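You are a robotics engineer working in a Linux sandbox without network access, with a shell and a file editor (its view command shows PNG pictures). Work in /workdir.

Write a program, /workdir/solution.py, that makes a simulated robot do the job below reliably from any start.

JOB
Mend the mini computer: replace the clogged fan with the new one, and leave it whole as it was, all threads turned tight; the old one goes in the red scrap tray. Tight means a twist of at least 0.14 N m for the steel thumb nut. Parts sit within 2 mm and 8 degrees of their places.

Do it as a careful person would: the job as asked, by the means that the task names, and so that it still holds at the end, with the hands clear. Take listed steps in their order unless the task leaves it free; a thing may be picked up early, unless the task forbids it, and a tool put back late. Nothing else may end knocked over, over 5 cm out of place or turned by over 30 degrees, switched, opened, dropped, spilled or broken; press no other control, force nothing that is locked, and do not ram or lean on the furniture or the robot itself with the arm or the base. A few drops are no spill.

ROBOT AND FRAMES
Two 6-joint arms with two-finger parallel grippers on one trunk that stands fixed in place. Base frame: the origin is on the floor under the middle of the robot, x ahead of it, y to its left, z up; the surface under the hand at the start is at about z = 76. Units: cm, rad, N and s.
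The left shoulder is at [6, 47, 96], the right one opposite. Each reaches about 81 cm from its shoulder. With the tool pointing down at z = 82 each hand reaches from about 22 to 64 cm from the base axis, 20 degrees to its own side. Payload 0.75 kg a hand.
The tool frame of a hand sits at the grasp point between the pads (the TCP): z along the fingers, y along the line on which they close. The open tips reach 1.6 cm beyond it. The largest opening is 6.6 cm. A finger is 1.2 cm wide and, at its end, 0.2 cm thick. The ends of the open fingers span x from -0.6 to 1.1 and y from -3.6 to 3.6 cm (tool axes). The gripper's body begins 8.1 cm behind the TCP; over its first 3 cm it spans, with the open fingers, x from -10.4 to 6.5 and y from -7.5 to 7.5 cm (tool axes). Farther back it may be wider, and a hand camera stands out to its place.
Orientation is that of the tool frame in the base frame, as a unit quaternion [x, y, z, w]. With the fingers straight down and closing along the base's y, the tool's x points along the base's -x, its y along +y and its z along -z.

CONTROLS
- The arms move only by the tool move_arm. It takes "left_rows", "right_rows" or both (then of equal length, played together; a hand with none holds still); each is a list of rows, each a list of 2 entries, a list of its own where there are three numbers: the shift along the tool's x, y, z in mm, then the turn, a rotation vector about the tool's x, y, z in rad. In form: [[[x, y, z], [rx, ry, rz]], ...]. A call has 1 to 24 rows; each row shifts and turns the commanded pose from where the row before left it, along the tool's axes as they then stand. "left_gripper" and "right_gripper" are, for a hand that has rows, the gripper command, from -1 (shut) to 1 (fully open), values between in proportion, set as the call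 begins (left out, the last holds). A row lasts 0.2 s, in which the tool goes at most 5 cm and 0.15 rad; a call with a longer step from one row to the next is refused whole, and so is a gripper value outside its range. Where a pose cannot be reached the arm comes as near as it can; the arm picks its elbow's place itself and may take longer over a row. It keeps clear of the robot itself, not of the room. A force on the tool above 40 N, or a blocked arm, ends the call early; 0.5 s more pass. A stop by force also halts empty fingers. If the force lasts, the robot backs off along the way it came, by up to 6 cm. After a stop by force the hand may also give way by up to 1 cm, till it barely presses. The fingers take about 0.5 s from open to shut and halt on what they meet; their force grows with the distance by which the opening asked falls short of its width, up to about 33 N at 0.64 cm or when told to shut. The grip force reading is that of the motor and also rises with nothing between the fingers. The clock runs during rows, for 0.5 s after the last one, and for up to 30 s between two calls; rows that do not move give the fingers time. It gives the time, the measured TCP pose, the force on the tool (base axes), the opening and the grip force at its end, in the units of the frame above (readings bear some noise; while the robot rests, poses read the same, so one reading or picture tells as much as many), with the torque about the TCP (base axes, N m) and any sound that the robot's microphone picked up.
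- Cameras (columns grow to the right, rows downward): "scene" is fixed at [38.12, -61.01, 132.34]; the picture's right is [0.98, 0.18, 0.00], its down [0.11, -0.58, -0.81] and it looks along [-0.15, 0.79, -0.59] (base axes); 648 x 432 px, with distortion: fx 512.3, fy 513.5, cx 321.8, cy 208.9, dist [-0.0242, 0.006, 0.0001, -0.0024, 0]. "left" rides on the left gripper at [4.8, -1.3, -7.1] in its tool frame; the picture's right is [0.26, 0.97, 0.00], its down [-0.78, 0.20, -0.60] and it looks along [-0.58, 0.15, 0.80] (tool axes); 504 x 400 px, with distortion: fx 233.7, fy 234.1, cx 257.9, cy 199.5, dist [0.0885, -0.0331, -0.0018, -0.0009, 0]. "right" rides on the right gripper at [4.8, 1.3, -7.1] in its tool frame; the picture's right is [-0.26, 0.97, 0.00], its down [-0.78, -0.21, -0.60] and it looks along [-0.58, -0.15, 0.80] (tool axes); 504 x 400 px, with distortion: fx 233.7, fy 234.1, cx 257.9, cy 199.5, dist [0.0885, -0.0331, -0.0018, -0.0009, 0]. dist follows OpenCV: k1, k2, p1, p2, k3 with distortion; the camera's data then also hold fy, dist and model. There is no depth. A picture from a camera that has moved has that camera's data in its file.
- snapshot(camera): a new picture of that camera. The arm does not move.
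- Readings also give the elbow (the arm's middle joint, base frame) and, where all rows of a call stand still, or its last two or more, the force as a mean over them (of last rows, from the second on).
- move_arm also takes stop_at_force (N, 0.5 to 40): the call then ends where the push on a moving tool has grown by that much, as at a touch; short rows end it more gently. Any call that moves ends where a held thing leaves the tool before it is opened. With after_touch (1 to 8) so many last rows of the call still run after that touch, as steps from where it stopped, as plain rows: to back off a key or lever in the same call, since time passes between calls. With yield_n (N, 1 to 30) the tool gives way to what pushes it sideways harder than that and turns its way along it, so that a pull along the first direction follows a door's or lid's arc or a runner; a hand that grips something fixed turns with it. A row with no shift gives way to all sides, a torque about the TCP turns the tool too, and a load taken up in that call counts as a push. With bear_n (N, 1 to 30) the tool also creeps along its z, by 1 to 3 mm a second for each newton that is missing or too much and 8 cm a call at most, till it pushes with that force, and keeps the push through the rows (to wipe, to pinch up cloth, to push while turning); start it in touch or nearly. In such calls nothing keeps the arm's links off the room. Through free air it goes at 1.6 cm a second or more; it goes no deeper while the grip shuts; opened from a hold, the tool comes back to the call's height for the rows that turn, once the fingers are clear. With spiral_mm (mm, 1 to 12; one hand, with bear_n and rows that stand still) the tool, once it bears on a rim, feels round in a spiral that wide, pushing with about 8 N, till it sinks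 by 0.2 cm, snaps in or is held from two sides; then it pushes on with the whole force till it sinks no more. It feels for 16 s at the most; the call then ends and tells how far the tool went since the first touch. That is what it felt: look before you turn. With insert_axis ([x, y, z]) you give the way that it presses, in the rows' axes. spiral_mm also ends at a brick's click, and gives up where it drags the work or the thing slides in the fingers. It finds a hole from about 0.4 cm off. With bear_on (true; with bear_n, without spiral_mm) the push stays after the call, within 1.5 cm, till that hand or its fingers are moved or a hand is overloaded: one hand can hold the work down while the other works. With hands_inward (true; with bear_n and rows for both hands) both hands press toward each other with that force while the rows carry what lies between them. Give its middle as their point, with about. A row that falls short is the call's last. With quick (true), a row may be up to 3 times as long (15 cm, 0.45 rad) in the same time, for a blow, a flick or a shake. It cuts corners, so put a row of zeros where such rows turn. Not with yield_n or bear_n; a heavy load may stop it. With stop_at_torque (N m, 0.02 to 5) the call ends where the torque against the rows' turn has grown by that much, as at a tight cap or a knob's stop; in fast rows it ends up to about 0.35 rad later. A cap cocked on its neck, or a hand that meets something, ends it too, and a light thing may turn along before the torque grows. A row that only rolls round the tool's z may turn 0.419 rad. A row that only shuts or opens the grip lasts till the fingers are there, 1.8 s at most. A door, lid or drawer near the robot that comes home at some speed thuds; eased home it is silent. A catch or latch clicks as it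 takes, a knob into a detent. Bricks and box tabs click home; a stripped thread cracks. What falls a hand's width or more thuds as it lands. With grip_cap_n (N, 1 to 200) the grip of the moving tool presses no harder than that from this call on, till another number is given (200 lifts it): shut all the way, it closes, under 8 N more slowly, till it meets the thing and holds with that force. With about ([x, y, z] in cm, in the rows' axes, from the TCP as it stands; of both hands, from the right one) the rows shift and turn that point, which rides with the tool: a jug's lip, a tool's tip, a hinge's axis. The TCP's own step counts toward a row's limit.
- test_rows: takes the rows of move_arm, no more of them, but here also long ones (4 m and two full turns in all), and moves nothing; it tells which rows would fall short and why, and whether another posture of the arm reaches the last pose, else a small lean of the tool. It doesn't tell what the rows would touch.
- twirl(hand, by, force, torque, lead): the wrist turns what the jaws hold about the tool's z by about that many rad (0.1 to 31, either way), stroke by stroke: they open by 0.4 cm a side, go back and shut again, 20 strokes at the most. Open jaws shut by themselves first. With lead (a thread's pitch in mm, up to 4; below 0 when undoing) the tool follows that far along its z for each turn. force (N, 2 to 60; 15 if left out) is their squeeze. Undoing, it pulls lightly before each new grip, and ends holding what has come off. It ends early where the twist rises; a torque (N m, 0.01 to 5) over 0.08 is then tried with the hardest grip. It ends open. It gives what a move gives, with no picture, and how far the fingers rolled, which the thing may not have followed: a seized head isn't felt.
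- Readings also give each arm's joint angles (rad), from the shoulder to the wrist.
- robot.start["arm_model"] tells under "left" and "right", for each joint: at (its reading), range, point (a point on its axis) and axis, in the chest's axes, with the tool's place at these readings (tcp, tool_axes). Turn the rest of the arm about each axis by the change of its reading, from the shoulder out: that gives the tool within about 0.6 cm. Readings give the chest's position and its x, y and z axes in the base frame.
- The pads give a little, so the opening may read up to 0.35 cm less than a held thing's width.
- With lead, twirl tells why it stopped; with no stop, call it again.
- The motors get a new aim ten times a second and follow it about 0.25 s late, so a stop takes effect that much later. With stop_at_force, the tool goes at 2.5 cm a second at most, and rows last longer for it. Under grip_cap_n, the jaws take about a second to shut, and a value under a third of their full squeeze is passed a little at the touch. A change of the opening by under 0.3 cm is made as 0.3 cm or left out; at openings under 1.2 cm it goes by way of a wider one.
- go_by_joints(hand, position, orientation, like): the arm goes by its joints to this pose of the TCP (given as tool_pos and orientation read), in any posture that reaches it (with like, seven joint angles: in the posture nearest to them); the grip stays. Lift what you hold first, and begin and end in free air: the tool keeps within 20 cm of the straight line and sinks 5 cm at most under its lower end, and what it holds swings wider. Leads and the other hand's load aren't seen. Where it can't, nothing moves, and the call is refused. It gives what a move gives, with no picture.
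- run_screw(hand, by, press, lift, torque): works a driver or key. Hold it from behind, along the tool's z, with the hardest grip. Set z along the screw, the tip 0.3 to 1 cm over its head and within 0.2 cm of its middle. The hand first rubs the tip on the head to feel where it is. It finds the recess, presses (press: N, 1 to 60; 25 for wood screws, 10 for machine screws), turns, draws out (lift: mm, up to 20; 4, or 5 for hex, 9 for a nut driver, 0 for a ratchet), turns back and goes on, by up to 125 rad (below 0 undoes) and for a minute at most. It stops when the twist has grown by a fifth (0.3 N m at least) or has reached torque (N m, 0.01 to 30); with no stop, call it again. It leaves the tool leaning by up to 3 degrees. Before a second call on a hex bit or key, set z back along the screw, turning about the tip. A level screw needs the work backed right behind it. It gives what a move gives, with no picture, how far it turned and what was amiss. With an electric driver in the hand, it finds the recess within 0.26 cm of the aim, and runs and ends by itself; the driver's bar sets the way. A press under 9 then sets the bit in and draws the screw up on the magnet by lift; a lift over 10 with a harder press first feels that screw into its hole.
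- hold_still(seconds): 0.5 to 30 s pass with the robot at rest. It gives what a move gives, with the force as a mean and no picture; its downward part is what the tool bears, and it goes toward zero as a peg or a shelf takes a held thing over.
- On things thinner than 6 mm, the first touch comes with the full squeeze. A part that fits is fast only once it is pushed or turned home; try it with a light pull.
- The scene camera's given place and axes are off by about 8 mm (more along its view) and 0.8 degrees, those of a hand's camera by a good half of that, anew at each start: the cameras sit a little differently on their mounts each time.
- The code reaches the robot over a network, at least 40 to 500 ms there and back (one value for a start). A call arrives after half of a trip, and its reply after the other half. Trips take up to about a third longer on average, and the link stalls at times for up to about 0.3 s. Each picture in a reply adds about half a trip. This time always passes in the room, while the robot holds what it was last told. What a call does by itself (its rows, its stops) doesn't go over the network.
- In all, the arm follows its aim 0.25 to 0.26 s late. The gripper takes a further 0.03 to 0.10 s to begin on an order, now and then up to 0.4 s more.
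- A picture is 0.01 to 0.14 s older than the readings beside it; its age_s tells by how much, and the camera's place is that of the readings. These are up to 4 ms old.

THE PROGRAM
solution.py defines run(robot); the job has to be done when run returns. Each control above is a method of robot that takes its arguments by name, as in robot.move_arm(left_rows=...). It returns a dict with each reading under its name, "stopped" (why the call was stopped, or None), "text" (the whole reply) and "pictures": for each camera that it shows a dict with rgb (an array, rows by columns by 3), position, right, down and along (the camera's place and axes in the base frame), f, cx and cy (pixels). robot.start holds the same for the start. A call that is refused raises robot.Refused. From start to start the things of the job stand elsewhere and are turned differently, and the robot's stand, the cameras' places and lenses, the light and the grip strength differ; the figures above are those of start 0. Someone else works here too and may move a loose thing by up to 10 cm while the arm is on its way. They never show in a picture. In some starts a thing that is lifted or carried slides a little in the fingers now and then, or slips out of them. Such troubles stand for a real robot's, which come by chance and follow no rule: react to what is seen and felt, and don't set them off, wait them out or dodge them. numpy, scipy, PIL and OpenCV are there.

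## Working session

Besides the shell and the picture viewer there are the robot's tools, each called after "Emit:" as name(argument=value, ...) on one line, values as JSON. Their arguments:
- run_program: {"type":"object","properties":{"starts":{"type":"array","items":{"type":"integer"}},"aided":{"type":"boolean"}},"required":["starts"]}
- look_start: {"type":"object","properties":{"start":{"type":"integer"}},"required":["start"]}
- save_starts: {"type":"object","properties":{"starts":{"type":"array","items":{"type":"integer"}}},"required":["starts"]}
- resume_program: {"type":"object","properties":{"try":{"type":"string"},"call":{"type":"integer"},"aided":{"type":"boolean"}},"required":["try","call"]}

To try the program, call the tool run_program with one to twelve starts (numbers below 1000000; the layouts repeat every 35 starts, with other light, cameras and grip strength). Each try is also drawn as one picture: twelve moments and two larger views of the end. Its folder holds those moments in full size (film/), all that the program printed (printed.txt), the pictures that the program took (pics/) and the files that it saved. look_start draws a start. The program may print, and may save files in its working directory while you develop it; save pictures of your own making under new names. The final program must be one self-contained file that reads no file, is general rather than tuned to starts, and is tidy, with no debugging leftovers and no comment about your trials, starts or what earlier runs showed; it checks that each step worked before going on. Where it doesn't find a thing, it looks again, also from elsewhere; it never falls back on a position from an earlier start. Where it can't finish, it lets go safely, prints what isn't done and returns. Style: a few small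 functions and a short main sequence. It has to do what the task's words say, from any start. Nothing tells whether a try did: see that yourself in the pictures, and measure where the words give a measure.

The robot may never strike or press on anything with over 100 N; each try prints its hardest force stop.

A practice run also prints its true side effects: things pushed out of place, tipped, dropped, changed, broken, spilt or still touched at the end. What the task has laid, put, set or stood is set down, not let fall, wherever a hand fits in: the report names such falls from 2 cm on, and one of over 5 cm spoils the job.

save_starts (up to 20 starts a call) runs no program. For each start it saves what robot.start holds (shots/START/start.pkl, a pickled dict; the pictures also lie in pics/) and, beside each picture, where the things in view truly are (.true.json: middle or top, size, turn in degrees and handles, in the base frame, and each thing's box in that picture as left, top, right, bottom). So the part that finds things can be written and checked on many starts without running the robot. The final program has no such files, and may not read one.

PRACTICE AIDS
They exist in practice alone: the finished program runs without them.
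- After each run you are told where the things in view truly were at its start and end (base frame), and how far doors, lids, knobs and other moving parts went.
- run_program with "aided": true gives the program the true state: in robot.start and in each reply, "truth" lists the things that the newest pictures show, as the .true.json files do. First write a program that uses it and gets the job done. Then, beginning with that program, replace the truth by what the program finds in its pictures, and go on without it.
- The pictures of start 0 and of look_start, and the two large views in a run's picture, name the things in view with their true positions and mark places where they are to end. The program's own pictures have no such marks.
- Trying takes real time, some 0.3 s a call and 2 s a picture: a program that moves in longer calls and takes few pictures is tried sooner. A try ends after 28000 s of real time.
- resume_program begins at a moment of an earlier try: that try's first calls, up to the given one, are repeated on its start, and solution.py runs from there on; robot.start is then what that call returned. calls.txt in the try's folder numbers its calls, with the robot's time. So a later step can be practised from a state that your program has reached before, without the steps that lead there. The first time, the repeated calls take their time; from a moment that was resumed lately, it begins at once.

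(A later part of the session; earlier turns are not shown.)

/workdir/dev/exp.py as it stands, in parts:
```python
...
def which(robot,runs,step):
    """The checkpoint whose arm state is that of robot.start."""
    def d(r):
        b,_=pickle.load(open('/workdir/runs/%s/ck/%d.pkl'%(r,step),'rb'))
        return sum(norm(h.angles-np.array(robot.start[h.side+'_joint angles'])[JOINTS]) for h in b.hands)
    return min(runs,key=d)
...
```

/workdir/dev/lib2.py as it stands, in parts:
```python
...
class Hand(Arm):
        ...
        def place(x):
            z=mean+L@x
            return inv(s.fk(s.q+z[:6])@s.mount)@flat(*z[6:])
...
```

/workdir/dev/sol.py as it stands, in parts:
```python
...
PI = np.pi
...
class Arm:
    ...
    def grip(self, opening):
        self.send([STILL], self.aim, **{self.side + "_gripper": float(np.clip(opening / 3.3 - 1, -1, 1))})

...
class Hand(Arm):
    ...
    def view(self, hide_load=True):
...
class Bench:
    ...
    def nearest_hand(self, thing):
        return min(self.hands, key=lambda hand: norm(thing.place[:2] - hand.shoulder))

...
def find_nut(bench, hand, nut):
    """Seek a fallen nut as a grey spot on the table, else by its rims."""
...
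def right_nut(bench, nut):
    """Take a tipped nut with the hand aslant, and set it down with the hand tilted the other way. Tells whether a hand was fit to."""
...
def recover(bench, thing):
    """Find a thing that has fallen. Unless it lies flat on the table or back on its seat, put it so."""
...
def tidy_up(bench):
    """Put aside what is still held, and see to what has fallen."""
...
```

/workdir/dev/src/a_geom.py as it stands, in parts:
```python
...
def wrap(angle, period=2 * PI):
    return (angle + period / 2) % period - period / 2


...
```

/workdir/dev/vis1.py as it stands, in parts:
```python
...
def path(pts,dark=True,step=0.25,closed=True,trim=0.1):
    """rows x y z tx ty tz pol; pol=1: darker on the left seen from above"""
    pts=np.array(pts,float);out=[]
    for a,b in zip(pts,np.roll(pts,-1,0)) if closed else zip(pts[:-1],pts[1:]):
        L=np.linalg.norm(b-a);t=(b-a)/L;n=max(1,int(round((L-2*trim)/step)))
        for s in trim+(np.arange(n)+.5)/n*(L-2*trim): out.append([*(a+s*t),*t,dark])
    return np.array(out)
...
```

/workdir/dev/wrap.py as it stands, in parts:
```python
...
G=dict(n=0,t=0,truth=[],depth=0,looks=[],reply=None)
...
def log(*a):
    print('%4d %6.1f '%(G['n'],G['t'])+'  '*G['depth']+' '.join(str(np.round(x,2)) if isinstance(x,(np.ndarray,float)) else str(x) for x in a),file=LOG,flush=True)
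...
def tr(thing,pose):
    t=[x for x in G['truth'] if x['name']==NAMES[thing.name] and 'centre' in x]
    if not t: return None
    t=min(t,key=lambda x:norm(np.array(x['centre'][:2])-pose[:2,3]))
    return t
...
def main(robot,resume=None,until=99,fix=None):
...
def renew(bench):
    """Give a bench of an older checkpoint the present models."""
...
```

```bash
cd /workdir/dev; cat src/h_job.py; cat wrap.py; cat exp.py; cat sol_wrap.py; cat ../solution.py
```

```text
# ---------------------------------------------------------------- the job

THREAD_TURN, THREAD_DEPTH = 38, .5
TIGHT = .14


def look_round(bench):
    """Find the things and the free parts of the top, and get to know both hands."""
    picture = bench.scene()
    bench.top.survey(picture, 200, [])
    for thing in bench.others():
        thing.lay(None)
    for thing in (bench.tray, bench.case, bench.new_fan):
        if not bench.spot(thing, picture):
            raise Trouble(f"the {thing.name} is not to be seen")
    for hand in sorted(bench.hands, key=lambda hand: hand is bench.nearest_hand(bench.case)):
        thing = bench.case if hand is bench.nearest_hand(bench.case) else min(
            (bench.case, bench.tray), key=lambda thing: norm(thing.place[:2] - hand.shoulder))
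        for _ in bench.overlook(bench.use(hand), thing.place, 11):
            if hand.mount_score < .8:
                hand.calibrate()
            hand.grip(6.6)
            if hand.mount_score and hand.look(thing, [(thing.place, 0, 12)], [(other.pose, other.corners()) for other in bench.others(thing)]):
                bench.top.survey(hand.view(), 30, bench.others())
        if not hand.mount_score:
            raise Trouble(f"the {hand.side} camera does not see its fingers")
        for x in (42, 28):
            bench.travel(hand, on_table((x, 26 * hand.sign, 0), 18) @ grasp(0, 0))
            bench.top.survey(hand.view(), 42, bench.others())
    bench.home = bench.case.place
    bench.top.clear(bench.case, 2)


def places_near(bench, middle):
    """Places round a given one where the case has room, and how far from it they are."""
    shifts = np.array(list(itertools.product(range(-16, 17), range(-16, 17), np.arange(-10, 11) * .15)))
    room = bench.room(bench.case, middle + shifts)
    return middle + shifts[room > 0], (norm(shifts * [1, 1, 6], axis=1) - np.minimum(room, 2))[room > 0]


def shift_case(bench, places, costs):
    """Set the case at the cheapest of these places; tells whether a hand was fit to."""
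    case = bench.case
    hand, hold = bench.choose(case, lambda hand, hold: bench.best_place(hand, case, hold, places, costs)[0])
    if hand:
        place = bench.best_place(hand, case, hold, places, costs)[1]
        bench.take(hand, case, hold)
        bench.set_down(hand, place)
    return hand is not None


def suits(bench, hand, places, spare):
    """Where a hand reaches both studs from straight above, and the other hand one of them aslant."""
    studs = [places[:, :2] + end * STUD * np.c_[np.cos(places[:, 2]), np.sin(places[:, 2])] for end in (1, -1)]
    return ((norm(studs - hand.shoulder, axis=2).max(0) < 58.5 - spare)
            & (norm(studs - hand.partner.shoulder, axis=2).min(0) < 72 - spare))


def bring_case_near(bench):
    """Move the case if the working hand does not reach it well. That is the hand with more room to put things aside."""
    parking, _ = bench.free_places(bench.lid, lambda places: 0)
    hands = sorted(bench.hands, key=lambda hand: -(norm(parking[:, :2] - hand.shoulder, axis=1) < 56).sum())
    for hand in [bench.worker] if bench.worker else hands:
        places, costs = places_near(bench, bench.case.place)
        fit = suits(bench, hand, places, 2.5)
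        if suits(bench, hand, bench.case.place[None], 0)[0] or shift_case(bench, places[fit], costs[fit]):
            bench.worker = hand
            return hand
    raise Trouble("the case cannot be brought within reach")


def nut_height(nut):
    return THREAD_DEPTH * np.clip(nut.undone / THREAD_TURN, 0, 1)


def over_stud(bench, nut, height, along=.15):
    """The tool's pose, in the case's frame, round a nut that is this high above the lid, with the lid in the camera's view."""
    for turn in (.4, 0, .8, -.4, 1.2):
        pose = raised(frame(nut.seat), height) @ grasp(.35, (nut.seat[0] < 0) * PI + bench.worker.sign * turn, along=along)
        if bench.worker.solve(bench.case.pose @ pose, roll=2.7) is not None:
            return pose
    raise Trouble("a nut is out of reach")


def pinch_nut(hand, nut):
    hand.grip(0)
    if not 1.7 < hand.opening < 2.3:
        nut.lay(place_of(hand.pose), LID_TOP, fallen=True)
        raise Trouble("the fingers missed the nut")


def come_to_nut(bench, nut):
    hand = bench.use(bring_case_near(bench))
    pose = over_stud(bench, nut, nut_height(nut))
    hand.grip(3.6)
    bench.approach(hand, bench.case, pose, 1.7)
    hand.settle(bench.case.pose @ pose, .2, .5)
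    pinch_nut(hand, nut)


def regrip(bench, nut, turn):
    """Let go of the nut, centre the hand on it anew and take it again, ready for a turn."""
    hand, case, height = bench.worker, bench.case, nut_height(nut)
    pose = over_stud(bench, nut, height)
    hand.press(0)
    hand.grip(3.3)
    hand.roll(hand.roll_for(case.pose @ pose))
    case.edges = np.vstack([SHUT_CASE, moved(NUT, raised(frame(nut.seat), height))])
    try:
        bench.align(hand, case, pose, .17)
    finally:
        case.edges = SHUT_CASE
    hand.wind_up(turn)
    pinch_nut(hand, nut)


def turn_nut(bench, nut, by, press, twist, step=.41):
    """Turn a nut, bearing on it so that the case stays put. Tells whether that was ended by a twist of so many N m."""
    hand = bench.worker
    regrip(bench, nut, by)
    hand.press(press)
    start = hand.angles[5]
    try:
        return hand.roll(by, step, stop_at_torque=twist)
    finally:
        nut.undone += hand.spin * (hand.angles[5] - start)


def take_off_nut(bench, nut):
    if nut.place is not None:
        return
    come_to_nut(bench, nut)
    binds = 0
    for _ in range(14):
        if turn_nut(bench, nut, STROKE, min(7 + binds, 13), min(.05 + .01 * binds, .1)):
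            binds += 1
            turn_nut(bench, nut, .4, 15, .4, .1)
        if nut.undone > THREAD_TURN + 3:
            regrip(bench, nut, 0)
            if lift_from_case(bench, nut, THREAD_DEPTH, 1):
                return bench.put_aside(bench.worker)
    raise Trouble("a nut does not come off")


def lift_from_case(bench, part, height, rise):
    """Grip a part at a height over its seat and lift it; if the case comes along, set it down again."""
    hand, low, seat = bench.worker, bench.worker.pose, raised(frame(part.seat), height)
    bench.close_on(hand, part, bench.case.pose @ seat)
    hand.heard = ""
    for more in np.arange(.3, 3, .4):
        hand.go(raised(low, rise + more), .3, touching=True)
        risen = hand.pose[2, 3] - low[2, 3]
        if risen > rise:
            break
    if "pop" in hand.heard or hand.left_behind(bench.case, seat[:3, 3], risen):
        return True
    hand.go(low, .3, touching=True)
    hand.load = None
    return False


def take_off_lid(bench):
    if bench.lid.place is not None:
        return
    hand, case, lid = bench.use(bench.worker), bench.case, bench.lid
    pose = min((raised(hold, RIM + .12) for hold in lid.grasps), key=lambda pose: bench.effort(hand, case.pose @ pose, case))
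    hand.grip(6.6)
    bench.approach(hand, case, pose, 1.3)
    bench.align(hand, case, pose, .17)
    bench.close_on(hand, lid, raised(case.pose, RIM))
    case.edges = CLOGGED_CASE
    hand.settle(raised(hand.pose, 3.5), .3, .4)
    bench.put_aside(hand)


def plan_pull(bench):
    """Poses in the case's frame for the hand that pulls the fan and for the one that pinches a stud, well apart."""
    case, worker, helper, options = bench.case, bench.worker, bench.worker.partner, []
    pulls = [grasp(SEAT + .35, yaw, tilt) for yaw in (PI / 2, -PI / 2) for tilt in (0, .25, -.25, .5, -.5)]
    pinches = [frame([end * STUD, 0, 3.6], [0, 0, yaw]) @ frame(turn=[0, PI + tilt, 0]) @ frame([-.38, 0, -1.1])
               for end in (1, -1) for yaw in np.arange(24) * PI / 12 for tilt in (.5, .65, .8, -.7, -.85, -1)]
    pulls, pinches = ([pose for pose in poses if hand.reaches(case.pose @ pose, raised(case.pose @ pose, 6))
                       and bench.clearance(hand, case.pose @ pose, 5, case) > .2] for hand, poses in ((worker, pulls), (helper, pinches)))
    for pull, pinch in itertools.product(pulls, pinches):
        middles, radii = helper.spheres(pinch, .5)
        apart = min((norm(middles[:, None] - others, axis=2) - radii[:, None] - sizes).min()
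                    for others, sizes in (worker.spheres(raised(pull, rise), 4.8) for rise in (0, 2, 4, 6)))
        if apart > -.3:
            options.append((min(apart, .8) - norm(pull[:2, 2]) + .5 * min(pinch[2, 0], 0), pull, pinch))
    if not options:
        places, costs = places_near(bench, case.place)
        fit = suits(bench, worker, places, 2.5) & (np.abs(places[:, 2] - case.place[2]) > .4)
        shift_case(bench, places[fit], costs[fit])
        raise Trouble("the hands could not both get at the case where it stood")
    return max(options, key=lambda option: option[0])[1:]


def pull_old_fan(bench):
    """The fan is a push fit, so one hand holds the case down by a stud while the other pulls."""
    case, worker = bench.case, bring_case_near(bench)
    helper, (pull, pinch) = worker.partner, plan_pull(bench)
    case.edges = CLOGGED_CASE
    bench.use(helper).grip(5)
    bench.approach(helper, case, pinch, 2.2)
    helper.grip(2.4)
    helper.settle(case.pose @ pinch, .2, .5)
    helper.grip(0)
    if helper.opening < .2:
        raise Trouble("the fingers missed the stud")
    helper.press(6)
    worker.grip(4.8)
    bench.approach(worker, case, pull, 3, 3)
    bench.align(worker, case, raised(pull, 1.2), .15)
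    bench.align(worker, case, pull, .2)
    case.edges = EMPTY_CASE
    if not lift_from_case(bench, bench.old_fan, 0, 1.7):
        case.edges = CLOGGED_CASE
        raise Trouble("the old fan does not come out")
    worker.go(raised(worker.pose, 3))
    helper.relax()
    helper.grip(1.6)
    helper.go(raised(helper.pose @ frame([0, 0, -2]), .7), .5)
    helper.go(helper.pose @ frame([0, 0, -7]))
    bench.rest(helper)


def scrap_old_fan(bench):
    fan, tray = bench.old_fan, bench.tray

    def into_tray(hand, hold):
        places = tray.place + np.outer(np.arange(24), [0, 0, PI / 12])
        return bench.best_place(hand, fan, hold, places, np.zeros(24), .4)

    if fan.place is None:
        pull_old_fan(bench)
    for _ in range(5):
        if fan.place is not None and tray.distance(fan.pose[:3, 3]) == 0:
            return
        hand = next((hand for hand in bench.hands if hand.load), None)
        if hand is None:
            hand, hold = bench.choose(fan, lambda hand, hold: into_tray(hand, hold)[0])
            if hand:
                bench.take(hand, fan, hold)
        place = hand and into_tray(hand, inv(hand.in_hand))[1]
        if place is None:
            bench.pass_on(fan, bench.nearest_hand(tray))
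            continue
        pose = frame([0, 0, .4], [0, 0, place[2] - tray.place[2]])
        bench.approach(hand, tray, pose @ inv(hand.in_hand), 3)
        bench.set_down(hand, place_of(tray.pose @ pose), .4)
    raise Trouble("the old fan does not get to the tray")


def take_upright(bench, thing, fits=lambda hold: True):
    """Take a thing from straight above with the working hand, passing it nearer first if need be."""
    for _ in range(4):
        hand, hold = bench.choose(thing, lambda hand, hold: 0 if hand is bench.worker and hold[2, 2] < -.999 and fits(hold) else np.inf)
        if hand:
            return bench.take(hand, thing, hold)
        bench.pass_on(thing, bench.worker)
    raise Trouble(f"the {thing.name} does not get within reach")


def fit_new_fan(bench):
    hand, case, fan = bench.worker, bench.case, bench.new_fan
    take_upright(bench, fan)
    seats = [frame([0, 0, SEAT], [0, 0, quarter * PI / 2]) for quarter in range(4)]
    seat = min((seat for seat in seats if abs((seat @ inv(hand.in_hand))[0, 1]) > .7),
               key=lambda seat: abs(hand.roll_for(case.pose @ seat @ inv(hand.in_hand)) + hand.spin * hand.angles[5]))
    bench.approach(hand, case, seat @ inv(hand.in_hand), 3.3)
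    for _ in range(3):
        hand.check_load()
        bench.align(hand, case, raised(seat, 1.4) @ inv(hand.in_hand), .15)
        bench.align(hand, case, raised(seat, .7) @ inv(hand.in_hand), .1)
        hand.heard = ""
        hand.go(case.pose @ seat @ inv(hand.in_hand), .25, touching=True)
        for force in (12, 18, 22, 26, 29, 32):
            hand.press(force)
            if "snap" in hand.heard:
                case.edges = WALLS
                return bench.release(hand, 4.5)
        hand.press(0)
    raise Trouble("the new fan does not snap in")


def search_pattern(width, count=20):
    """Offsets that spiral out from a point."""
    return [width * np.sqrt(i / count) * np.array([np.cos(2.4 * i), np.sin(2.4 * i), 0]) for i in range(count)]


def put_on_lid(bench):
    """The held lid hides the case, so it is lined up crosswise and rolled back; then it tries for the studs, a little apart each time."""
    hand, case, lid = bench.worker, bench.case, bench.lid
    case.edges = WALLS
    bench.travel(hand, case.pose @ raised(lid.grasps[int(abs(hand.roll_for(case.pose @ lid.grasps[0])) > PI / 2)], 8))
    bench.find(hand, case)
    take_upright(bench, lid, lambda hold: hand.solve(case.pose @ raised(hold, RIM), roll=2.9) is not None)

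    def holding(offset, height):
        return raised(frame(offset), height) @ inv(hand.in_hand)

    turn = -1.25 * np.sign(hand.spin * hand.solve(case.pose @ holding((0, 0, 0), RIM))[5])
    across = frame(turn=[0, 0, -turn])
    case.edges = CASE_ENDS
    bench.align(hand, case, holding((0, 0, 0), STUD_TOP + 1.2) @ across, .3)
    for offset in search_pattern(.26):
        hand.check_load()
        bench.align(hand, case, holding(offset, STUD_TOP + .6) @ across, .08)
        hand.roll(hand.roll_for(case.pose @ holding(offset, STUD_TOP + .6)))
        for depth in (-.1, .4, .9):
            hand.go(case.pose @ holding(offset, STUD_TOP - depth), .25, touching=True)
            ends = apply(hand.check_load(), [[STUD, 0, 0], [-STUD, 0, 0]])[:, 2] - TABLE
            if ends.max() > STUD_TOP - depth + .45:
                break
        else:
            hand.go(raised(hand.pose, RIM - .2 - ends.mean()), .3, touching=True)
            case.edges = SHUT_CASE
            return bench.release(hand, 4)
        hand.relax()
        hand.settle(raised(hand.pose, STUD_TOP + .6 - ends.min()), .2, .3)
        hand.roll(turn)
    raise Trouble("the lid does not go over the studs")


def put_on_nut(bench, nut):
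    hand, case = bring_case_near(bench), bench.case
    nut.undone = THREAD_TURN
    take_upright(bench, nut)
    hand.check_load()

    def holding(offset, height):
        pose = frame(offset) @ over_stud(bench, nut, height - LID_TOP, 0)
        return pose @ frame([0, 0, 1.95] - hand.in_hand[:3, 3])

    bench.approach(hand, case, holding((0, 0, 0), STUD_TOP), 1.5)
    for tries, offset in enumerate(search_pattern(.3)):
        hand.check_load()
        bench.align(hand, case, holding(offset, STUD_TOP + .35), .08)
        hand.go(case.pose @ holding(offset, STUD_TOP - .55), .25, touching=True)
< truncated lines 340-402 >
... pictures = [hand.view() for _ in bench.overlook(hand, nut.place, 8 + nut.lie[0])]
    fits = np.array([[fit_posture(picture, nut, *posture) for picture in pictures] for posture in postures])
    best = fits[..., 0].mean(1).argmax()
    if fits[best, :, 0].mean() > .45:
        nut.tip, nut.place = postures[best][0], np.r_[np.median(fits[best, :, 1:], 0), postures[best][1]]
    return fits[best, :, 0].mean() > .45


def find_nut(bench, hand, nut):
    """Seek a fallen nut as a grey spot on the table, else by its rims."""
    last = nut.place, nut.lie[0]
    grey = np.max([bench.top.greyness(hand.view(), bench.others(nut)) for _ in bench.overlook(hand, nut.place, 13)], 0)
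    nut.lay(bench.top.cells.reshape(-1, 3)[grey.argmax()] * [1, 1, 0], fallen=True)
    if not (grey.max() > .05 and examine_nut(bench, hand, nut)):
        nut.lay(*last, fallen=True)
        bench.find(hand, nut)
        if not examine_nut(bench, hand, nut):
            raise Trouble("a nut is not to be found")


def right_nut(bench, nut):
    """Take a tipped nut with the hand aslant, and set it down with the hand tilted the other way. Tells whether a hand was fit to."""
    yaws = np.arange(8) * PI / 4 if nut.tip == PI else [0]
    holds = [grasp(.15 if nut.tip == PI else .45, yaw + turn, tilt) for yaw in yaws for turn, tilt in ((0, .62), (PI, -.8))]
    hand, hold = bench.choose(nut, lambda hand, hold: norm(nut.place[:2] - hand.shoulder) / 10 - 3 * hold[2, 0], holds)
    if hand is None:
        return False
    bench.use(hand).grip(4.2)
    for above in (4, 1.8):
        bench.travel(hand, raised(nut.pose @ hold, above))
        nut.edges = nut_outline(nut.tip, nut.pose, hand.pose @ hand.mount)
        hand.look(nut)
        nut.edges = NUT
    hand.settle(nut.pose @ hold, .15, .5)
    bench.close_on(hand, nut, nut.pose)
    turn, middle = min(nut.tip, 1.32), apply(hand.in_hand @ resting(nut.tip), [0, 0, .875])
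    nut.tip -= turn
    hand.in_hand = frame(middle, [0, np.sign(hold[2, 0]) * turn, 0]) @ frame(turn=turn_of(hand.in_hand))
    hand.in_hand = hand.in_hand @ frame(-apply(resting(nut.tip), [0, 0, .875]))
    bench.put_aside(hand)
    nut.fallen = True
    return True


def recover(bench, thing):
    """Find a thing that has fallen. Unless it lies flat on the table or back on its seat, put it so."""
    hand = bench.use(bench.nearest_hand(thing))
    hand.grip(6.6)
    thing.fallen = True
    if thing in bench.nuts:
        find_nut(bench, hand, thing)
    else:
        next(bench.overlook(hand, thing.place, 9))
        bench.find(hand, thing)
    flat = norm(thing.lie[1:]) < .12 and not thing.tip
    if flat and thing.seat and norm((apply(inv(bench.case.pose), thing.pose[:3, 3]) - thing.seat) * [1, 1, .4]) < .4:
        thing.lay(None)
    elif flat and thing.lie[0] < .8:
        thing.lay(thing.place, .4 * (bench.tray.distance(raised(thing.pose, .5)[:3, 3]) == 0))
    elif not (thing.tip and right_nut(bench, thing)):
        hand, hold = bench.choose(thing, lambda hand, hold: .5 * abs(hold[0, 3]), thing.spare_grasps)
        if hand is None:
            raise Trouble(f"the {thing.name} lies where no hand gets at it")
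        top = apply(thing.pose, thing.corners()[::2])[:, 2].max() - TABLE
        bench.take(hand, thing, hold)
        hand.go(on_table(place_of(hand.pose @ hand.in_hand), top) @ inv(hand.in_hand), .3, touching=True)
        bench.put_aside(hand)


def tidy_up(bench):
    """Put aside what is still held, and see to what has fallen."""
    for hand in bench.hands:
        if hand.load:
            bench.put_aside(bench.use(hand))
    for _ in range(6):
        astray = [thing for thing in bench.others() if thing.fallen or thing.tip]
        if not astray:
            return
        recover(bench, astray[0])
    raise Trouble(f"the {astray[0].name} does not come to lie right")


def attempt(bench, step, *arguments):
    """Do a step, starting it again after trouble. Tells whether it worked."""
    for tries in range(7):
        try:
            if tries:
                let_go(bench)
                tidy_up(bench)
            step(bench, *arguments)
            return True
        except (Trouble, bench.robot.Refused) as trouble:
            print(f"{step.__name__.replace('_', ' ')}: {trouble}")
    return False


def withdraw(bench):
    for hand in bench.hands:
        bench.rest(hand)


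def run(robot):
    bench = Bench(robot)
    first, second = bench.nuts
    steps = [(look_round,), (take_off_nut, first), (take_off_nut, second), (take_off_lid,), (scrap_old_fan,),
             (fit_new_fan,), (put_on_lid,), (screw_on_nut, first), (screw_on_nut, second), (put_case_back,)]
    while steps and attempt(bench, *steps[0]):
        del steps[0]
    if steps:
        print("Not done:", ", ".join(step[0].__name__.replace("_", " ") for step in steps))
        attempt(bench, let_go)
    attempt(bench, withdraw)
"""Dev harness: logging, truth errors, checkpoints."""
import sys,pickle,os,time,functools,traceback
sys.path.insert(0,'/workdir/dev')
import sol
from sol import *
from dbg import draw
G=dict(n=0,t=0,truth=[],depth=0,looks=[],reply=None)
LOG=None
def log(*a):
    print('%4d %6.1f '%(G['n'],G['t'])+'  '*G['depth']+' '.join(str(np.round(x,2)) if isinstance(x,(np.ndarray,float)) else str(x) for x in a),file=LOG,flush=True)
class Proxy:
    def __init__(s,r): s.r=r;s.start=r.start;s.Refused=r.Refused
    def __getattr__(s,name):
        f=getattr(s.r,name)
        def g(**k):
            G['n']+=1
            try: r=f(**k)
            except s.Refused as e: log('REFUSED',name,e);raise
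            if name=='hold_still': log('hold',k)
            G['t']=r.get('t',G['t']) or G['t']
            if 'truth' in r and name=='snapshot': G['truth']=r['truth']
            if name!='snapshot': G['reply']=r
            h=[l for l in r['text'].split('\n') if 'heard' in l]
            if h or r['stopped']: log('!!',name,h,r['stopped'],[k for k in r if 'heard' in k or 'sound' in k])
            return r
        return g
NAMES={'case':'mini computer case','lid':'vented lid','nut':'steel thumb nut','old fan':'clogged fan','new fan':'new fan','tray':'red scrap tray'}
def tr(thing,pose):
    t=[x for x in G['truth'] if x['name']==NAMES[thing.name] and 'centre' in x]
    if not t: return None
    t=min(t,key=lambda x:norm(np.array(x['centre'][:2])-pose[:2,3]))
    return t
def err(thing,pose):
    t=tr(thing,pose)
    if not t: return ''
    d=pose[:3,3]-[*t['centre'][:2],t['foot_top_z'][0]]
    return 'err %s %.1f tilt %s'%(np.round(d,2),np.degrees(wrap(place_of(pose)[2]-np.radians(t['yaw']),thing.period or 1e-9)),t['tilt'])
last={}
def keep(cls,name):
    f=getattr(cls,name)
    def g(*a,**k):
        last[name]=r=f(*a,**k);return r
    setattr(cls,name,g)
def save_pic(p,M,T,text):
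    os.makedirs('v',exist_ok=True)
    cv2.imwrite('v/%04d.jpg'%G['n'],draw(p,M,T,2,text='%d %s'%(G['n'],text)),[1,85])
    G['looks'].append((G['n'],text,{k:v for k,v in p.shot.items() if k!='rgb'},p.camera,T,G['truth']))
def score_of(p,M,T):
    px,n,way,w,seen=p.find_edges(M,T,1.5)
    return w@np.exp(-.5*(way/.7)**2)/max(seen.sum(),.4*p.faces(M,inv(T)[:3,3]).sum()+1),seen.sum()
def nm(x):
    return x.side if isinstance(x,Hand) else x.name if isinstance(x,Thing) else x if isinstance(x,(int,float,str)) else np.round(x[:3,3],2) if isinstance(x,np.ndarray) and x.shape==(4,4) else np.round(x,2) if isinstance(x,np.ndarray) and x.size<4 else ''
def trace(owner,name,after=None):
    f=getattr(owner,name)
    @functools.wraps(f)
    def g(*a,**k):
        if not after: log(name,*[nm(x) for x in a])
        G['depth']+=1
        try: r=f(*a,**k)
        finally: G['depth']-=1
        if after: after(r,*a,**k)
        return r
    setattr(owner,name,g)
def after_look(r,hand,thing,*a,**k):
    p=last['view'];T=inv(hand.pose@hand.mount)@thing.pose;s,n=score_of(p,thing.edges,T)
    log('look',hand.side,thing.name,bool(r),'s %.2f n %d'%(s,n),thing.place,thing.lie if thing.fallen else '',err(thing,thing.pose),'tool',(inv(thing.pose)@hand.pose)[:3,3])
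    save_pic(p,thing.edges,T,'%s %.2f'%(thing.name,s))
def after_load(r,hand,*a,**k):
    p=last['view'];T=inv(hand.mount)@hand.in_hand;s,n=score_of(p,hand.load.edges,T)
    log('load',hand.side,hand.load.name,'s %.2f n %d'%(s,n),hand.in_hand[:3,3],'at',r[:3,3],'tilt %.1f'%np.degrees(np.arccos(min(1,r[2,2]))),err(hand.load,r))
    save_pic(p,hand.load.edges,T,'held %s %.2f'%(hand.load.name,s))
def force(h): r=G['reply'];return r[h.side+'_ft_force'][2]
def install():
    keep(Hand,'view')
    def record(name):
        f=getattr(Hand,name)
        def g(h,*a,**k):
            import copy
            r,h.robot=h.robot,None;h.partner.robot=None;st=copy.deepcopy((h,a));h.robot=h.partner.robot=r
            out=f(h,*a,**k);st[0].angles=h.angles.copy();G.setdefault('calls',[]).append((G['n'],name,*st));return out
        setattr(Hand,name,g)
    record('look');record('check_load');record('left_behind')
    trace(Hand,'left_behind',lambda r,*a:log('left_behind',r,a[-1]))
    trace(Hand,'look',after_look);trace(Hand,'check_load',after_load)
    trace(Hand,'calibrate',lambda r,h:log('calibrate',h.side,h.mount_score,h.mount[:3,3]))
    trace(Arm,'press',lambda r,h,f:log('press',h.side,f,'F',force(h),'z %.2f'%h.pose[2,3]))
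    trace(Arm,'grip',lambda r,h,f:log('grip',h.side,f,h.opening))
    trace(Arm,'roll',lambda r,h,f,*a,**k:log('roll',h.side,float(f),r,'tw %.3f'%G['reply'][h.side+'_wrist_torque'][2],'F',force(h),'q6 %.2f'%h.angles[5],'z %.2f'%h.pose[2,3]))
    for owner,names in ((Bench,'rest find approach take set_down park pass_on release spot'),(sol,'turn_nut lift_from_case shift_case bring_case_near take_upright right_nut recover find_nut let_go tidy_up plan_pull pull_old_fan put_on_nut')):
        for n in names.split():
            if hasattr(owner,n): trace(owner,n)
    trace(sol,'examine_nut',lambda r,b,h,n:log('examine',bool(r),'tip %.2f'%n.tip,n.place,n.lie,err(n,n.pose),G.pop('post','')))
    fp=sol.fit_posture
    def fp2(p,n,tip,yaw):
        r=fp(p,n,tip,yaw);d=G.setdefault('pd',{});d.setdefault((tip,yaw),[]).append(r[0])
        if len(d)==38 and len(d[tip,yaw])==3: G['post']=np.array([max(np.mean(v) for k,v in d.items() if k[0]==t) for t in (0,.8,PI/2,PI)]);del G['pd']
        return r
    sol.fit_posture=fp2
    go,send=Arm.go,Arm.send
    def go2(h,goal,step=2.5,touching=False):
        rec=dict(side=h.side,n=G['n'],start=h.angles.copy(),was=h.wanted.copy(),aim0=h.aim.copy(),slack=h.slack.copy(),touching=touching,load=h.load and h.load.name,step=step)
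        try: go(h,goal,step,touching)
        finally: rec.update(end=h.angles.copy(),wanted=h.wanted.copy(),aims=last.get('aims'),J=h.chain(h.angles)[1]);G.setdefault('gos',[]).append(rec)
    rows=Arm.rows
    def rows2(h,aims): last['aims']=np.array(aims);return rows(h,aims)
    Arm.go,Arm.rows=go2,rows2
    f=sol.attempt
    def attempt(bench,step,*a):
        G['step']=G.get('step',-1)+1
        if G['step']<G.get('skip',0): return True
        if G['step']>=G.get('until',99): raise SystemExit
        robot=bench.robot;bench.robot=None
        for h in bench.hands:h.robot=None
        os.makedirs('ck',exist_ok=True);pickle.dump((bench,G['n']),open('ck/%d.pkl'%G['step'],'wb'))
        bench.robot=robot
        for h in bench.hands:h.robot=robot
        log('=== STEP',G['step'],step.__name__);G.setdefault('marks',[]).append('%d:%d'%(G['step'],G['n']))
        return f(bench,step,*a)
    sol.attempt=attempt
    sol.print=lambda *a:(print(G['n'],*a),log('PRINT',*a))
def main(robot,resume=None,until=99,fix=None):
    global LOG
    LOG=open('log.txt','w');install();robot=Proxy(robot);G['until']=until;t0=time.process_time()
    if resume:
        bench,G['n']=pickle.load(open('/workdir/runs/%s/ck/%d.pkl'%resume,'rb'));G['skip']=resume[1]
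        bench.robot=robot
        for h in bench.hands:h.robot=robot
        if fix: fix(bench)
        sol.Bench.__new__=lambda cls,*a:bench;sol.Bench.__init__=lambda *a:None
    try: sol.run(robot)
    except SystemExit: pass
    except Exception: traceback.print_exc(limit=-4,file=sys.stdout);log(traceback.format_exc())
    finally:
        pickle.dump(G['looks'],open('looks.pkl','wb'));pickle.dump(G.get('gos'),open('gos.pkl','wb'));pickle.dump(G.get('calls'),open('calls.pkl','wb'))
        print('calls',G['n'],'t',G['t'],'cpu %.0f'%(time.process_time()-t0),' '.join(G.get('marks',[])))
def renew(bench):
    """Give a bench of an older checkpoint the present models."""
    new=object.__new__(sol.Bench);BENCH_INIT(new,bench.robot)
    edges={len(getattr(sol,k)):getattr(sol,k) for k in 'SHUT_CASE WALLS CLOGGED_CASE EMPTY_CASE CASE_ENDS'.split()}
    for k in 'case lid old_fan new_fan tray'.split():
        a,b=getattr(bench,k),getattr(new,k);b.place,b.lie,b.fallen=a.place,a.lie,a.fallen
        if k=='case': b.edges=edges[len(a.edges)]
        setattr(bench,k,b)
    for a,b in zip(bench.nuts,new.nuts): b.place,b.lie,b.fallen,b.undone=a.place,a.lie,a.fallen,(bench.undone[a] if hasattr(bench,'undone') else a.undone)
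    bench.nuts=new.nuts
BENCH_INIT=sol.Bench.__init__
import wrap as W,sol,pickle,glob
from sol import *
from wrap import G,log
def which(robot,runs,step):
    """The checkpoint whose arm state is that of robot.start."""
    def d(r):
        b,_=pickle.load(open('/workdir/runs/%s/ck/%d.pkl'%(r,step),'rb'))
        return sum(norm(h.angles-np.array(robot.start[h.side+'_joint angles'])[JOINTS]) for h in b.hands)
    return min(runs,key=d)
def marks(run):
    return {int(a):int(b) for a,b in (x.split(':') for x in open('/workdir/runs/%s/printed.txt'%run).read().split('cpu')[-1].split()[1:])}
def drop(bench,thing,height,tilt):
    """Let a thing fall from a tilted hand."""
    hand=bench.worker;take_upright(bench,thing)
    places,costs=bench.free_places(thing,lambda p:norm(p[:,:2]-[42,hand.sign*15],axis=1))
    place=bench.best_place(hand,thing,inv(hand.in_hand),places,costs)[1]
    pose=on_table(place,height)@inv(hand.in_hand);bench.travel(hand,pose)
    for t in (tilt,-tilt,tilt/2):
        if hand.reaches(pose@frame(turn=[0,t,0])): hand.go(pose@frame(turn=[0,t,0]));break
    hand.grip(6.6);hand.view();log('DROPPED',W.tr(thing,on_table(place)))
    thing.lay(place,fallen=True);hand.load=None
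def drops(plan):
    todo=list(plan)
    def dropping(bench):
        if not G.get('renewed'): W.renew(bench);G['renewed']=1
        while todo:
            i,h,t=todo.pop(0);drop(bench,bench.nuts[i],h,t);let_go(bench);sol.tidy_up(bench)
            bench.worker.view();print('after',W.tr(bench.nuts[i],bench.nuts[i].pose))
        raise SystemExit
    return dropping
import sys
sys.path.insert(0,'/workdir/dev')
import wrap
def run(robot):
    wrap.main(robot)
import sys
sys.path.insert(0,'/workdir/dev')
import wrap,exp,sol
def run(robot):
    r=exp.which(robot,['039_start22','039_start6','039_start12','039_start14'],3)
    sol.take_off_lid=exp.drops([(0,4,.8),(1,3,-1),(0,5,-.6),(1,4,1.)])
    wrap.main(robot,resume=(r,3))
```

```bash
cd /workdir/dev; sed -n 218,300p src/h_job.py; cat dry.py; cat ed.py; cat build.py
```

```text
        raise Trouble("the old fan does not come out")
    worker.go(raised(worker.pose, 3))
    helper.relax()
    helper.grip(1.6)
    helper.go(raised(helper.pose @ frame([0, 0, -2]), .7), .5)
    helper.go(helper.pose @ frame([0, 0, -7]))
    bench.rest(helper)


def scrap_old_fan(bench):
    fan, tray = bench.old_fan, bench.tray

    def into_tray(hand, hold):
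        places = tray.place + np.outer(np.arange(24), [0, 0, PI / 12])
        return bench.best_place(hand, fan, hold, places, np.zeros(24), .4)

    if fan.place is None:
        pull_old_fan(bench)
    for _ in range(5):
        if fan.place is not None and tray.distance(fan.pose[:3, 3]) == 0:
            return
        hand = next((hand for hand in bench.hands if hand.load), None)
        if hand is None:
            hand, hold = bench.choose(fan, lambda hand, hold: into_tray(hand, hold)[0])
            if hand:
                bench.take(hand, fan, hold)
        place = hand and into_tray(hand, inv(hand.in_hand))[1]
        if place is None:
            bench.pass_on(fan, bench.nearest_hand(tray))
            continue
        pose = frame([0, 0, .4], [0, 0, place[2] - tray.place[2]])
        bench.approach(hand, tray, pose @ inv(hand.in_hand), 3)
        bench.set_down(hand, place_of(tray.pose @ pose), .4)
    raise Trouble("the old fan does not get to the tray")


def take_upright(bench, thing, fits=lambda hold: True):
    """Take a thing from straight above with the working hand, passing it nearer first if need be."""
    for _ in range(4):
        hand, hold = bench.choose(thing, lambda hand, hold: 0 if hand is bench.worker and hold[2, 2] < -.999 and fits(hold) else np.inf)
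        if hand:
            return bench.take(hand, thing, hold)
        bench.pass_on(thing, bench.worker)
    raise Trouble(f"the {thing.name} does not get within reach")


def fit_new_fan(bench):
    hand, case, fan = bench.worker, bench.case, bench.new_fan
    take_upright(bench, fan)
    seats = [frame([0, 0, SEAT], [0, 0, quarter * PI / 2]) for quarter in range(4)]
    seat = min((seat for seat in seats if abs((seat @ inv(hand.in_hand))[0, 1]) > .7),
               key=lambda seat: abs(hand.roll_for(case.pose @ seat @ inv(hand.in_hand)) + hand.spin * hand.angles[5]))
    bench.approach(hand, case, seat @ inv(hand.in_hand), 3.3)
    for _ in range(3):
        hand.check_load()
        bench.align(hand, case, raised(seat, 1.4) @ inv(hand.in_hand), .15)
        bench.align(hand, case, raised(seat, .7) @ inv(hand.in_hand), .1)
        hand.heard = ""
        hand.go(case.pose @ seat @ inv(hand.in_hand), .25, touching=True)
        for force in (12, 18, 22, 26, 29, 32):
            hand.press(force)
            if "snap" in hand.heard:
                case.edges = WALLS
                return bench.release(hand, 4.5)
        hand.press(0)
    raise Trouble("the new fan does not snap in")


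def search_pattern(width, count=20):
    """Offsets that spiral out from a point."""
    return [width * np.sqrt(i / count) * np.array([np.cos(2.4 * i), np.sin(2.4 * i), 0]) for i in range(count)]


def put_on_lid(bench):
    """The held lid hides the case, so it is lined up crosswise and rolled back; then it tries for the studs, a little apart each time."""
    hand, case, lid = bench.worker, bench.case, bench.lid
    case.edges = WALLS
    bench.travel(hand, case.pose @ raised(lid.grasps[int(abs(hand.roll_for(case.pose @ lid.grasps[0])) > PI / 2)], 8))
    bench.find(hand, case)
    take_upright(bench, lid, lambda hold: hand.solve(case.pose @ raised(hold, RIM), roll=2.9) is not None)

    def holding(offset, height):
        return raised(frame(offset), height) @ inv(hand.in_hand)
"""Kinematic dry run of the planner on a layout: perfect arms, perfect sight."""
import sys,traceback
from dbg import *
import sol
def build(s,seed=0,verbose=False):
    rng=np.random.default_rng(s+100*seed)
    def t(n):
        for cam in ('scene','left','right'):
            x=true(s,cam,n)
            if x: return np.r_[x['centre'][:2],np.radians(x['yaw'])]
    D=on_table(t('empty white reel'))@inv(on_table((53.5,-9.5,np.radians(-70))))
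    clutter=[]
    for n,pl,size in (('reel',(53.5,-9.5,0),(5,5,2.4)),('mug',(63,-17,0),(7.8,7.8,9.5)),('handle',(60.3,-21.7,1.05),(4,1.5,8)),('scale',(71,3,0),(22,17,2.1)),('iron',(66.1,34.4,0),(6,18,4.9)),('holder',(59.5,46.5,0),(6,8,1.7)),('stain',(58,18,0),(4,5,0)),('bottle',(77,-18,0),(7,7,21))):
        c=Thing(n,None,size,PI);c.place=place_of(D@on_table(pl));clutter.append(c)
    class R:
        start=start(s)
        class Refused(Exception):pass
    b=Bench(R());b.truth=dict(case=t('mini computer case'),tray=t('red scrap tray'));b.truth['new fan']=t('new fan');b.notes=[];b.hits={};b.clutter=clutter
    loc=apply(inv(D),b.top.cells);bare=(loc[...,0]>30.5)&(loc[...,1]>-24.5)
    for c in clutter: bare&=b.top.distance(c)>.5
    b.top.bare=bare
    def send(h,rows,aim,**o):
        k=o.get(h.side+'_gripper')
        if k is not None: h.opening=(k+1)*3.3 if k>-1 else b.want
        a0=h.angles.copy();h.aim=aim.copy();h.angles=h.wanted.copy();h.heard+='snap';b.calls=getattr(b,'calls',0)+1
        return bool(o.get('stop_at_torque')) and rows[0][1][2]>0 and b.undone[b.nut]<5.7
    def route(h,goal,step=2.5):
        r=Arm.route(h,goal,step)
        for q in r:
            P=h.forward(q);m,rad=h.spheres(P,h.opening)
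            pts=apply(P@h.in_hand,h.load.corners()) if h.load else m[:0]
            for c in clutter+b.others():
                if c.size[2]==0: continue
                d=(c.distance(m)-rad)[0 if c in clutter else 4:].min()
                if len(pts) and c in clutter: d=min(d,c.distance(pts).min()-.01)
                if d<0: b.hits[b.step,h.side,c.name]=min(round(d,1),b.hits.get((b.step,h.side,c.name),0))
            o=h.partner;m2,r2=o.spheres(o.pose,o.opening);d=(norm(m[:,None]-m2,axis=2)-rad[:,None]-r2).min()
            if d<-.5: b.hits[b.step,'hands']=min(round(d,1),b.hits.get((b.step,'hands'),0))
            if norm(apply(P,[0,0,-20])[:2])<21: b.hits[b.step,'trunk']=1
        return r
    for h in b.hands:
        h.send=functools.partial(send,h);h.route=functools.partial(route,h);h.mount_score=1;h.view=lambda *a,**k:None
        h.look=lambda *a,**k:True;h.left_behind=lambda *a:True
        def load(h=h): return h.pose@h.in_hand
        h.check_load=load
    b.top.survey=lambda *a:None;b.scene=lambda:[b.rest(h) for h in b.hands] and None
    def spot(thing,p): thing.lay(b.truth[thing.name]);return True
    b.spot=spot;b.want=1.93
    f=b.close_on
    def close_on(h,th,pose):
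        b.want=th.size[1]-.12;f(h,th,pose);b.want=1.93
    b.close_on=close_on
    g=b.set_down
    def set_down(h,place,*a):
        n=h.load.name;g(h,place,*a);b.notes.append('%s:%s(%d,%d)'%(h.side[0],n,*place[:2]))
    b.set_down=set_down
    rg=sol.regrip
    def wander(end,sign):
        a=sign*rng.uniform(0,.4);P=b.case.pose@frame([-end*2,0,0])@frame(rng.normal(0,.3,3)*[1,1,0],[0,0,a])@frame([end*2,0,0]);b.case.place=np.r_[place_of(P)[:2],b.case.place[2]+a]
    b.wander=wander
    return b
def dry(s,seed=0):
    b=build(s,seed)
    orig=sol.attempt
    def attempt(bench,step,*a):
        b.step=step.__name__;b.nut=a and a[0];r=orig(bench,step,*a)
        if b.step=='take_off_nut': b.wander(np.sign(a[0].seat[0]),1)
        if b.step=='screw_on_nut': b.wander(np.sign(a[0].seat[0]),-1)
        return r
    sol.attempt=attempt;B=sol.Bench;sol.Bench=lambda r:b;sol.print=lambda *a:b.notes.append('!'+' '.join(a)[:70])
    pp=sol.plan_pull
    def plan(bench):
        r=pp(bench);b.notes.append('pull%.1f/%.1f'%(r[0][2,0],r[1][2,0]));return r
    sol.plan_pull=plan
    try: sol.run(b.robot)
    except Exception as e: b.notes.append('CRASH '+b.step+' '+repr(e)+str(traceback.extract_tb(e.__traceback__)[-1].lineno))
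    sol.attempt=orig;sol.Bench=B;sol.plan_pull=pp
    return '%d %s %s %s'%(s,b.worker and b.worker.side[0],' '.join(b.notes),b.hits or '')
if __name__=='__main__':
    from multiprocessing import Pool
    seed=int(sys.argv[1]);ss=[int(x) for x in sys.argv[3:]] or range(35)
    with Pool(2) as p:
        for r in p.starmap(dry,[(s,seed) for s in ss]):
            if sys.argv[2]=='all' or '!' in r or '{' in r or 'CRASH' in r: print(r.replace('np.float64',''))
def sub(f,a,b,n=1):
    f='/workdir/dev/src/'+[x for x in __import__('os').listdir('/workdir/dev/src') if x.startswith(f)][0];s=open(f).read()
    assert s.count(a)>=1,('missing',a)
    assert n==0 or s.count(a)==n,('count',s.count(a),a)
    open(f,'w').write(s.replace(a,b))
def cut(f,a,b,new):
    f='/workdir/dev/src/'+[x for x in __import__('os').listdir('/workdir/dev/src') if x.startswith(f)][0];s=open(f).read()
    i=s.index(a);j=s.index(b,i+1) if b else len(s);open(f,'w').write(s[:i]+new+s[j:])
import glob,sys
open('/workdir/dev/sol.py','w').write(''.join(open(f).read() for f in sorted(glob.glob('/workdir/dev/src/*.py'))))
```

```bash
cd /workdir/dev; awk '/^def put_on_nut/,/^def find_nut/' src/h_job.py
```

```text
def put_on_nut(bench, nut):
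    hand, case = bring_case_near(bench), bench.case
    nut.undone = THREAD_TURN
    take_upright(bench, nut)
    hand.check_load()

    def holding(offset, height):
        pose = frame(offset) @ over_stud(bench, nut, height - LID_TOP, 0)
        return pose @ frame([0, 0, 1.95] - hand.in_hand[:3, 3])

    bench.approach(hand, case, holding((0, 0, 0), STUD_TOP), 1.5)
    for tries, offset in enumerate(search_pattern(.3)):
        hand.check_load()
        bench.align(hand, case, holding(offset, STUD_TOP + .35), .08)
        hand.go(case.pose @ holding(offset, STUD_TOP - .55), .25, touching=True)
        hand.press(6)
        hand.roll(.25)
        hand.roll(-.25)
        hand.look(case)
        if hand.check_load()[2, 3] < TABLE + STUD_TOP - .4 + .008 * tries:
            hand.load = None
            return hand.relax()
        hand.relax()
        hand.go(raised(hand.pose, .5), .3)
    raise Trouble("a nut does not go on its stud")


def screw_on_nut(bench, nut):
    """Run the nut down in strokes. Where it binds, turn it slowly under a hard press till the twist is well over tight."""
    hand, binds = bench.worker, 0
    (come_to_nut if nut.place is None else put_on_nut)(bench, nut)
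    for _ in range(16):
        press, step = (13, .2) if nut.undone < 1.3 * STROKE else (8, .41)
        if not turn_nut(bench, nut, -STROKE, press, .05, step):
            continue
        seated = nut.undone < 3
        if turn_nut(bench, nut, -.5, min(15 + 3 * binds, 24), max(1.45 - .1 * binds, 1.1) * TIGHT, .05):
            if seated:
                hand.grip(3.6)
                return hand.settle(raised(hand.pose, 4), .5, 1)
            turn_nut(bench, nut, 2, 13, .1)
        binds += seated
    raise Trouble("a nut does not get tight")


def put_case_back(bench):
    shift = bench.case.place - bench.home
    if norm(shift[:2]) > 4 or abs(shift[2]) > .45:
        if not shift_case(bench, *places_near(bench, bench.home)):
            raise Trouble("the case cannot be put back")


def let_go(bench):
    """After trouble: note what has slipped away, and lift the empty hands clear."""
    for hand in bench.hands:
        if hand.load and abs(hand.opening - hand.load.size[1]) > .6:
            hand.load.lay(place_of(hand.pose @ hand.in_hand), fallen=True)
            hand.load = None
        if hand.load is None and hand.pose[2, 3] < TABLE + 10:
            hand.relax()
            hand.grip(hand.opening + 1)
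            hand.go(raised(hand.pose @ frame([0, 0, -3]), 3), 1)


def fit_posture(picture, nut, tip, yaw):
    """The score, x and y of a nut that is tipped in a given way."""
    place, spread = np.r_[nut.place[:2], yaw], np.array([.3, .3, .2, .03, .03, .12])
    edges = nut_outline(tip, on_table(place, nut.lie[0]), picture.camera)
    places = place + np.array(list(itertools.product(np.arange(-1.2, 1.3, .1), np.arange(-1.2, 1.3, .1), [0])))
    pose = on_table(places[picture.contrast(edges, places, nut.lie[0], .1).argmax()], nut.lie[0])
    score, x, _ = picture.fit(edges, lambda x: inv(picture.camera) @ pose @ frame(*np.split(spread * x, 2)), np.zeros(6), 3)
    return score - .004 * x @ x + .08 * (tip > 1), *apply(pose, (spread * x)[:3])[:2]


def examine_nut(bench, hand, nut):
    """Tell from three sides how a nut is tipped, and whether it is there at all."""
    postures = [(0, 0), (PI, 0), *itertools.product((.8, PI / 2), np.arange(18) * PI / 9)]
    pictures = [hand.view() for _ in bench.overlook(hand, nut.place, 8 + nut.lie[0])]
    fits = np.array([[fit_posture(picture, nut, *posture) for picture in pictures] for posture in postures])
    best = fits[..., 0].mean(1).argmax()
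    if fits[best, :, 0].mean() > .45:
        nut.tip, nut.place = postures[best][0], np.r_[np.median(fits[best, :, 1:], 0), postures[best][1]]
    return fits[best, :, 0].mean() > .45


def find_nut(bench, hand, nut):
```

```bash
cd /workdir/dev; cat >> exp.py <<'EOF'
def tips(plan):
    """Tip a nut on purpose (1: onto its side, 2: upside down), then recover."""
    todo=list(plan)
    def tipping(bench):
        if not G.get('renewed'): W.renew(bench);G['renewed']=1
        while todo:
            i,times=todo.pop(0);nut=bench.nuts[i]
            nut.tip=PI;sol.right_nut(bench,nut)
            if times==2:
                hand=bench.nearest_hand(nut);hand.grip(6.6);sol.find_nut(bench,hand,nut);nut.place[2]+=PI;nut.tip=PI/2;sol.right_nut(bench,nut)
            bench.worker.view();print('TIPPED',times,W.tr(nut,nut.pose));log('TIPPED',W.tr(nut,nut.pose))
            nut.tip=0;nut.fallen=True;sol.tidy_up(bench)
            bench.worker.view();print('after',W.tr(nut,nut.pose))
        raise SystemExit
    return tipping
EOF
cat > ../solution.py <<'EOF'
import sys
sys.path.insert(0,'/workdir/dev')
import wrap,exp,sol
def run(robot):
    r=exp.which(robot,['039_start22','039_start6','039_start12','039_start14'],3)
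    sol.take_off_lid=exp.tips([(0,1),(1,2)])
    wrap.main(robot,resume=(r,3))
EOF
python build.py; python -c "import exp"
```

```text
(no output)
```

Emit:
resume_program(try="039_start6", call=296, aided=true)

```text
start 6: the program ran to its end; ended at 779 s after 111 calls; force stops 0; side effects: none; picture: runs/046_start6/film.png
truly, at the start (base frame, cm): mini computer case middle [46.0, 2.4, 78.1], turned -107.0 degrees; vented lid middle [46.0, 2.4, 78.9], turned -107.0 degrees; new fan middle [37.5, -8.3, 76.5], turned 103.0 degrees; steel thumb nut middle [47.4, 7.0, 80.0], turned -107.0 degrees; steel thumb nut middle [44.6, -2.2, 80.0], turned -107.0 degrees; clogged fan middle [46.0, 2.4, 77.9], turned -107.0 degrees; red scrap tray top [36.1, -20.5, 76.4], turned 12.0 degrees; red scrap tray middle [36.1, -20.5, 77.1], turned 12.0 degrees; empty white reel middle [48.5, -24.5, 77.2], turned -70.0 degrees; soldering iron middle [61.1, 19.4, 79.9], turned -90.0 degrees; soldering iron rest middle [61.0, 21.0, 78.3], turned -90.0 degrees; green practice board middle [54.5, 31.5, 77.4], turned -90.0 degrees; kitchen scale tare button middle [57.4, -17.5, 77.9], slid to -0.0 (shut 0.0, open 0.2); steel board holder middle [54.5, 31.5, 76.7], turned -90.0 degrees; mug middle [58.0, -32.0, 80.7], turned -120.0 degrees
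truly, at the end (base frame, cm): mini computer case middle [44.8, 8.6, 78.1], turned -132.0 degrees; vented lid middle [44.8, 8.6, 79.0], turned -131.0 degrees; new fan middle [37.5, -8.3, 76.5], turned 103.0 degrees; steel thumb nut middle [39.3, 14.5, 76.6], turned 12.0 degrees; steel thumb nut middle [34.8, 9.3, 76.6], turned -135.0 degrees; clogged fan middle [44.8, 8.6, 77.9], turned -132.0 degrees; red scrap tray top [36.1, -20.5, 76.4], turned 12.0 degrees; red scrap tray middle [36.1, -20.5, 77.1], turned 12.0 degrees; soldering iron rest middle [61.0, 21.0, 78.3], turned -90.0 degrees; steel board holder middle [54.5, 31.5, 76.7], turned -90.0 degrees; empty white reel middle [48.5, -24.5, 77.2], turned -70.0 degrees; soldering iron lead middle [72.3, 6.6, 76.6]; top desk drawer middle [43.5, -16.9, 61.8], slid to 0.0 (shut 0.0, open 36.0); mug middle [58.0, -32.0, 80.7], turned -120.0 degrees; kitchen scale middle [66.0, -12.0, 76.9], turned -90.0 degrees
truly, parts that move: kitchen scale tare button slides from 0 (shut) to 2 (open) mm: -0 at the start, -0 to -0 on the way, -0 at the end; top desk drawer slides from 0 (shut) to 360 (open) mm: 0 at the start, 0 to 0 on the way, 0 at the end
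TIPPED 1 {'name': 'steel thumb nut', 'centre': [39.3, 14.5, 76.6], 'size': [2.1, 2.1, 1.3], 'yaw': 12.0, 'tilt': 0, 'foot_top_z': [76.0, 77.3]}
after {'name': 'steel thumb nut', 'centre': [39.3, 14.5, 76.6], 'size': [2.1, 2.1, 1.3], 'yaw': 12.0, 'tilt': 0, 'foot_top_z': [76.0, 77.3]}
TIPPED 2 {'name': 'steel thumb nut', 'centre': [35.2, 8.9, 77.0], 'size': [2.1, 2.1, 1.3], 'yaw': 88.0, 'tilt': 90, 'foot_top_z': [75.6, 78.5]}
after {'name': 'steel thumb nut', 'centre': [34.8, 9.3, 76.6], 'size': [2.1, 2.1, 1.3], 'yaw': -135.0, 'tilt': 0, 'foot_top_z': [76.0, 77.3]}
calls 407 t 776.9 cpu 12 3:296
```

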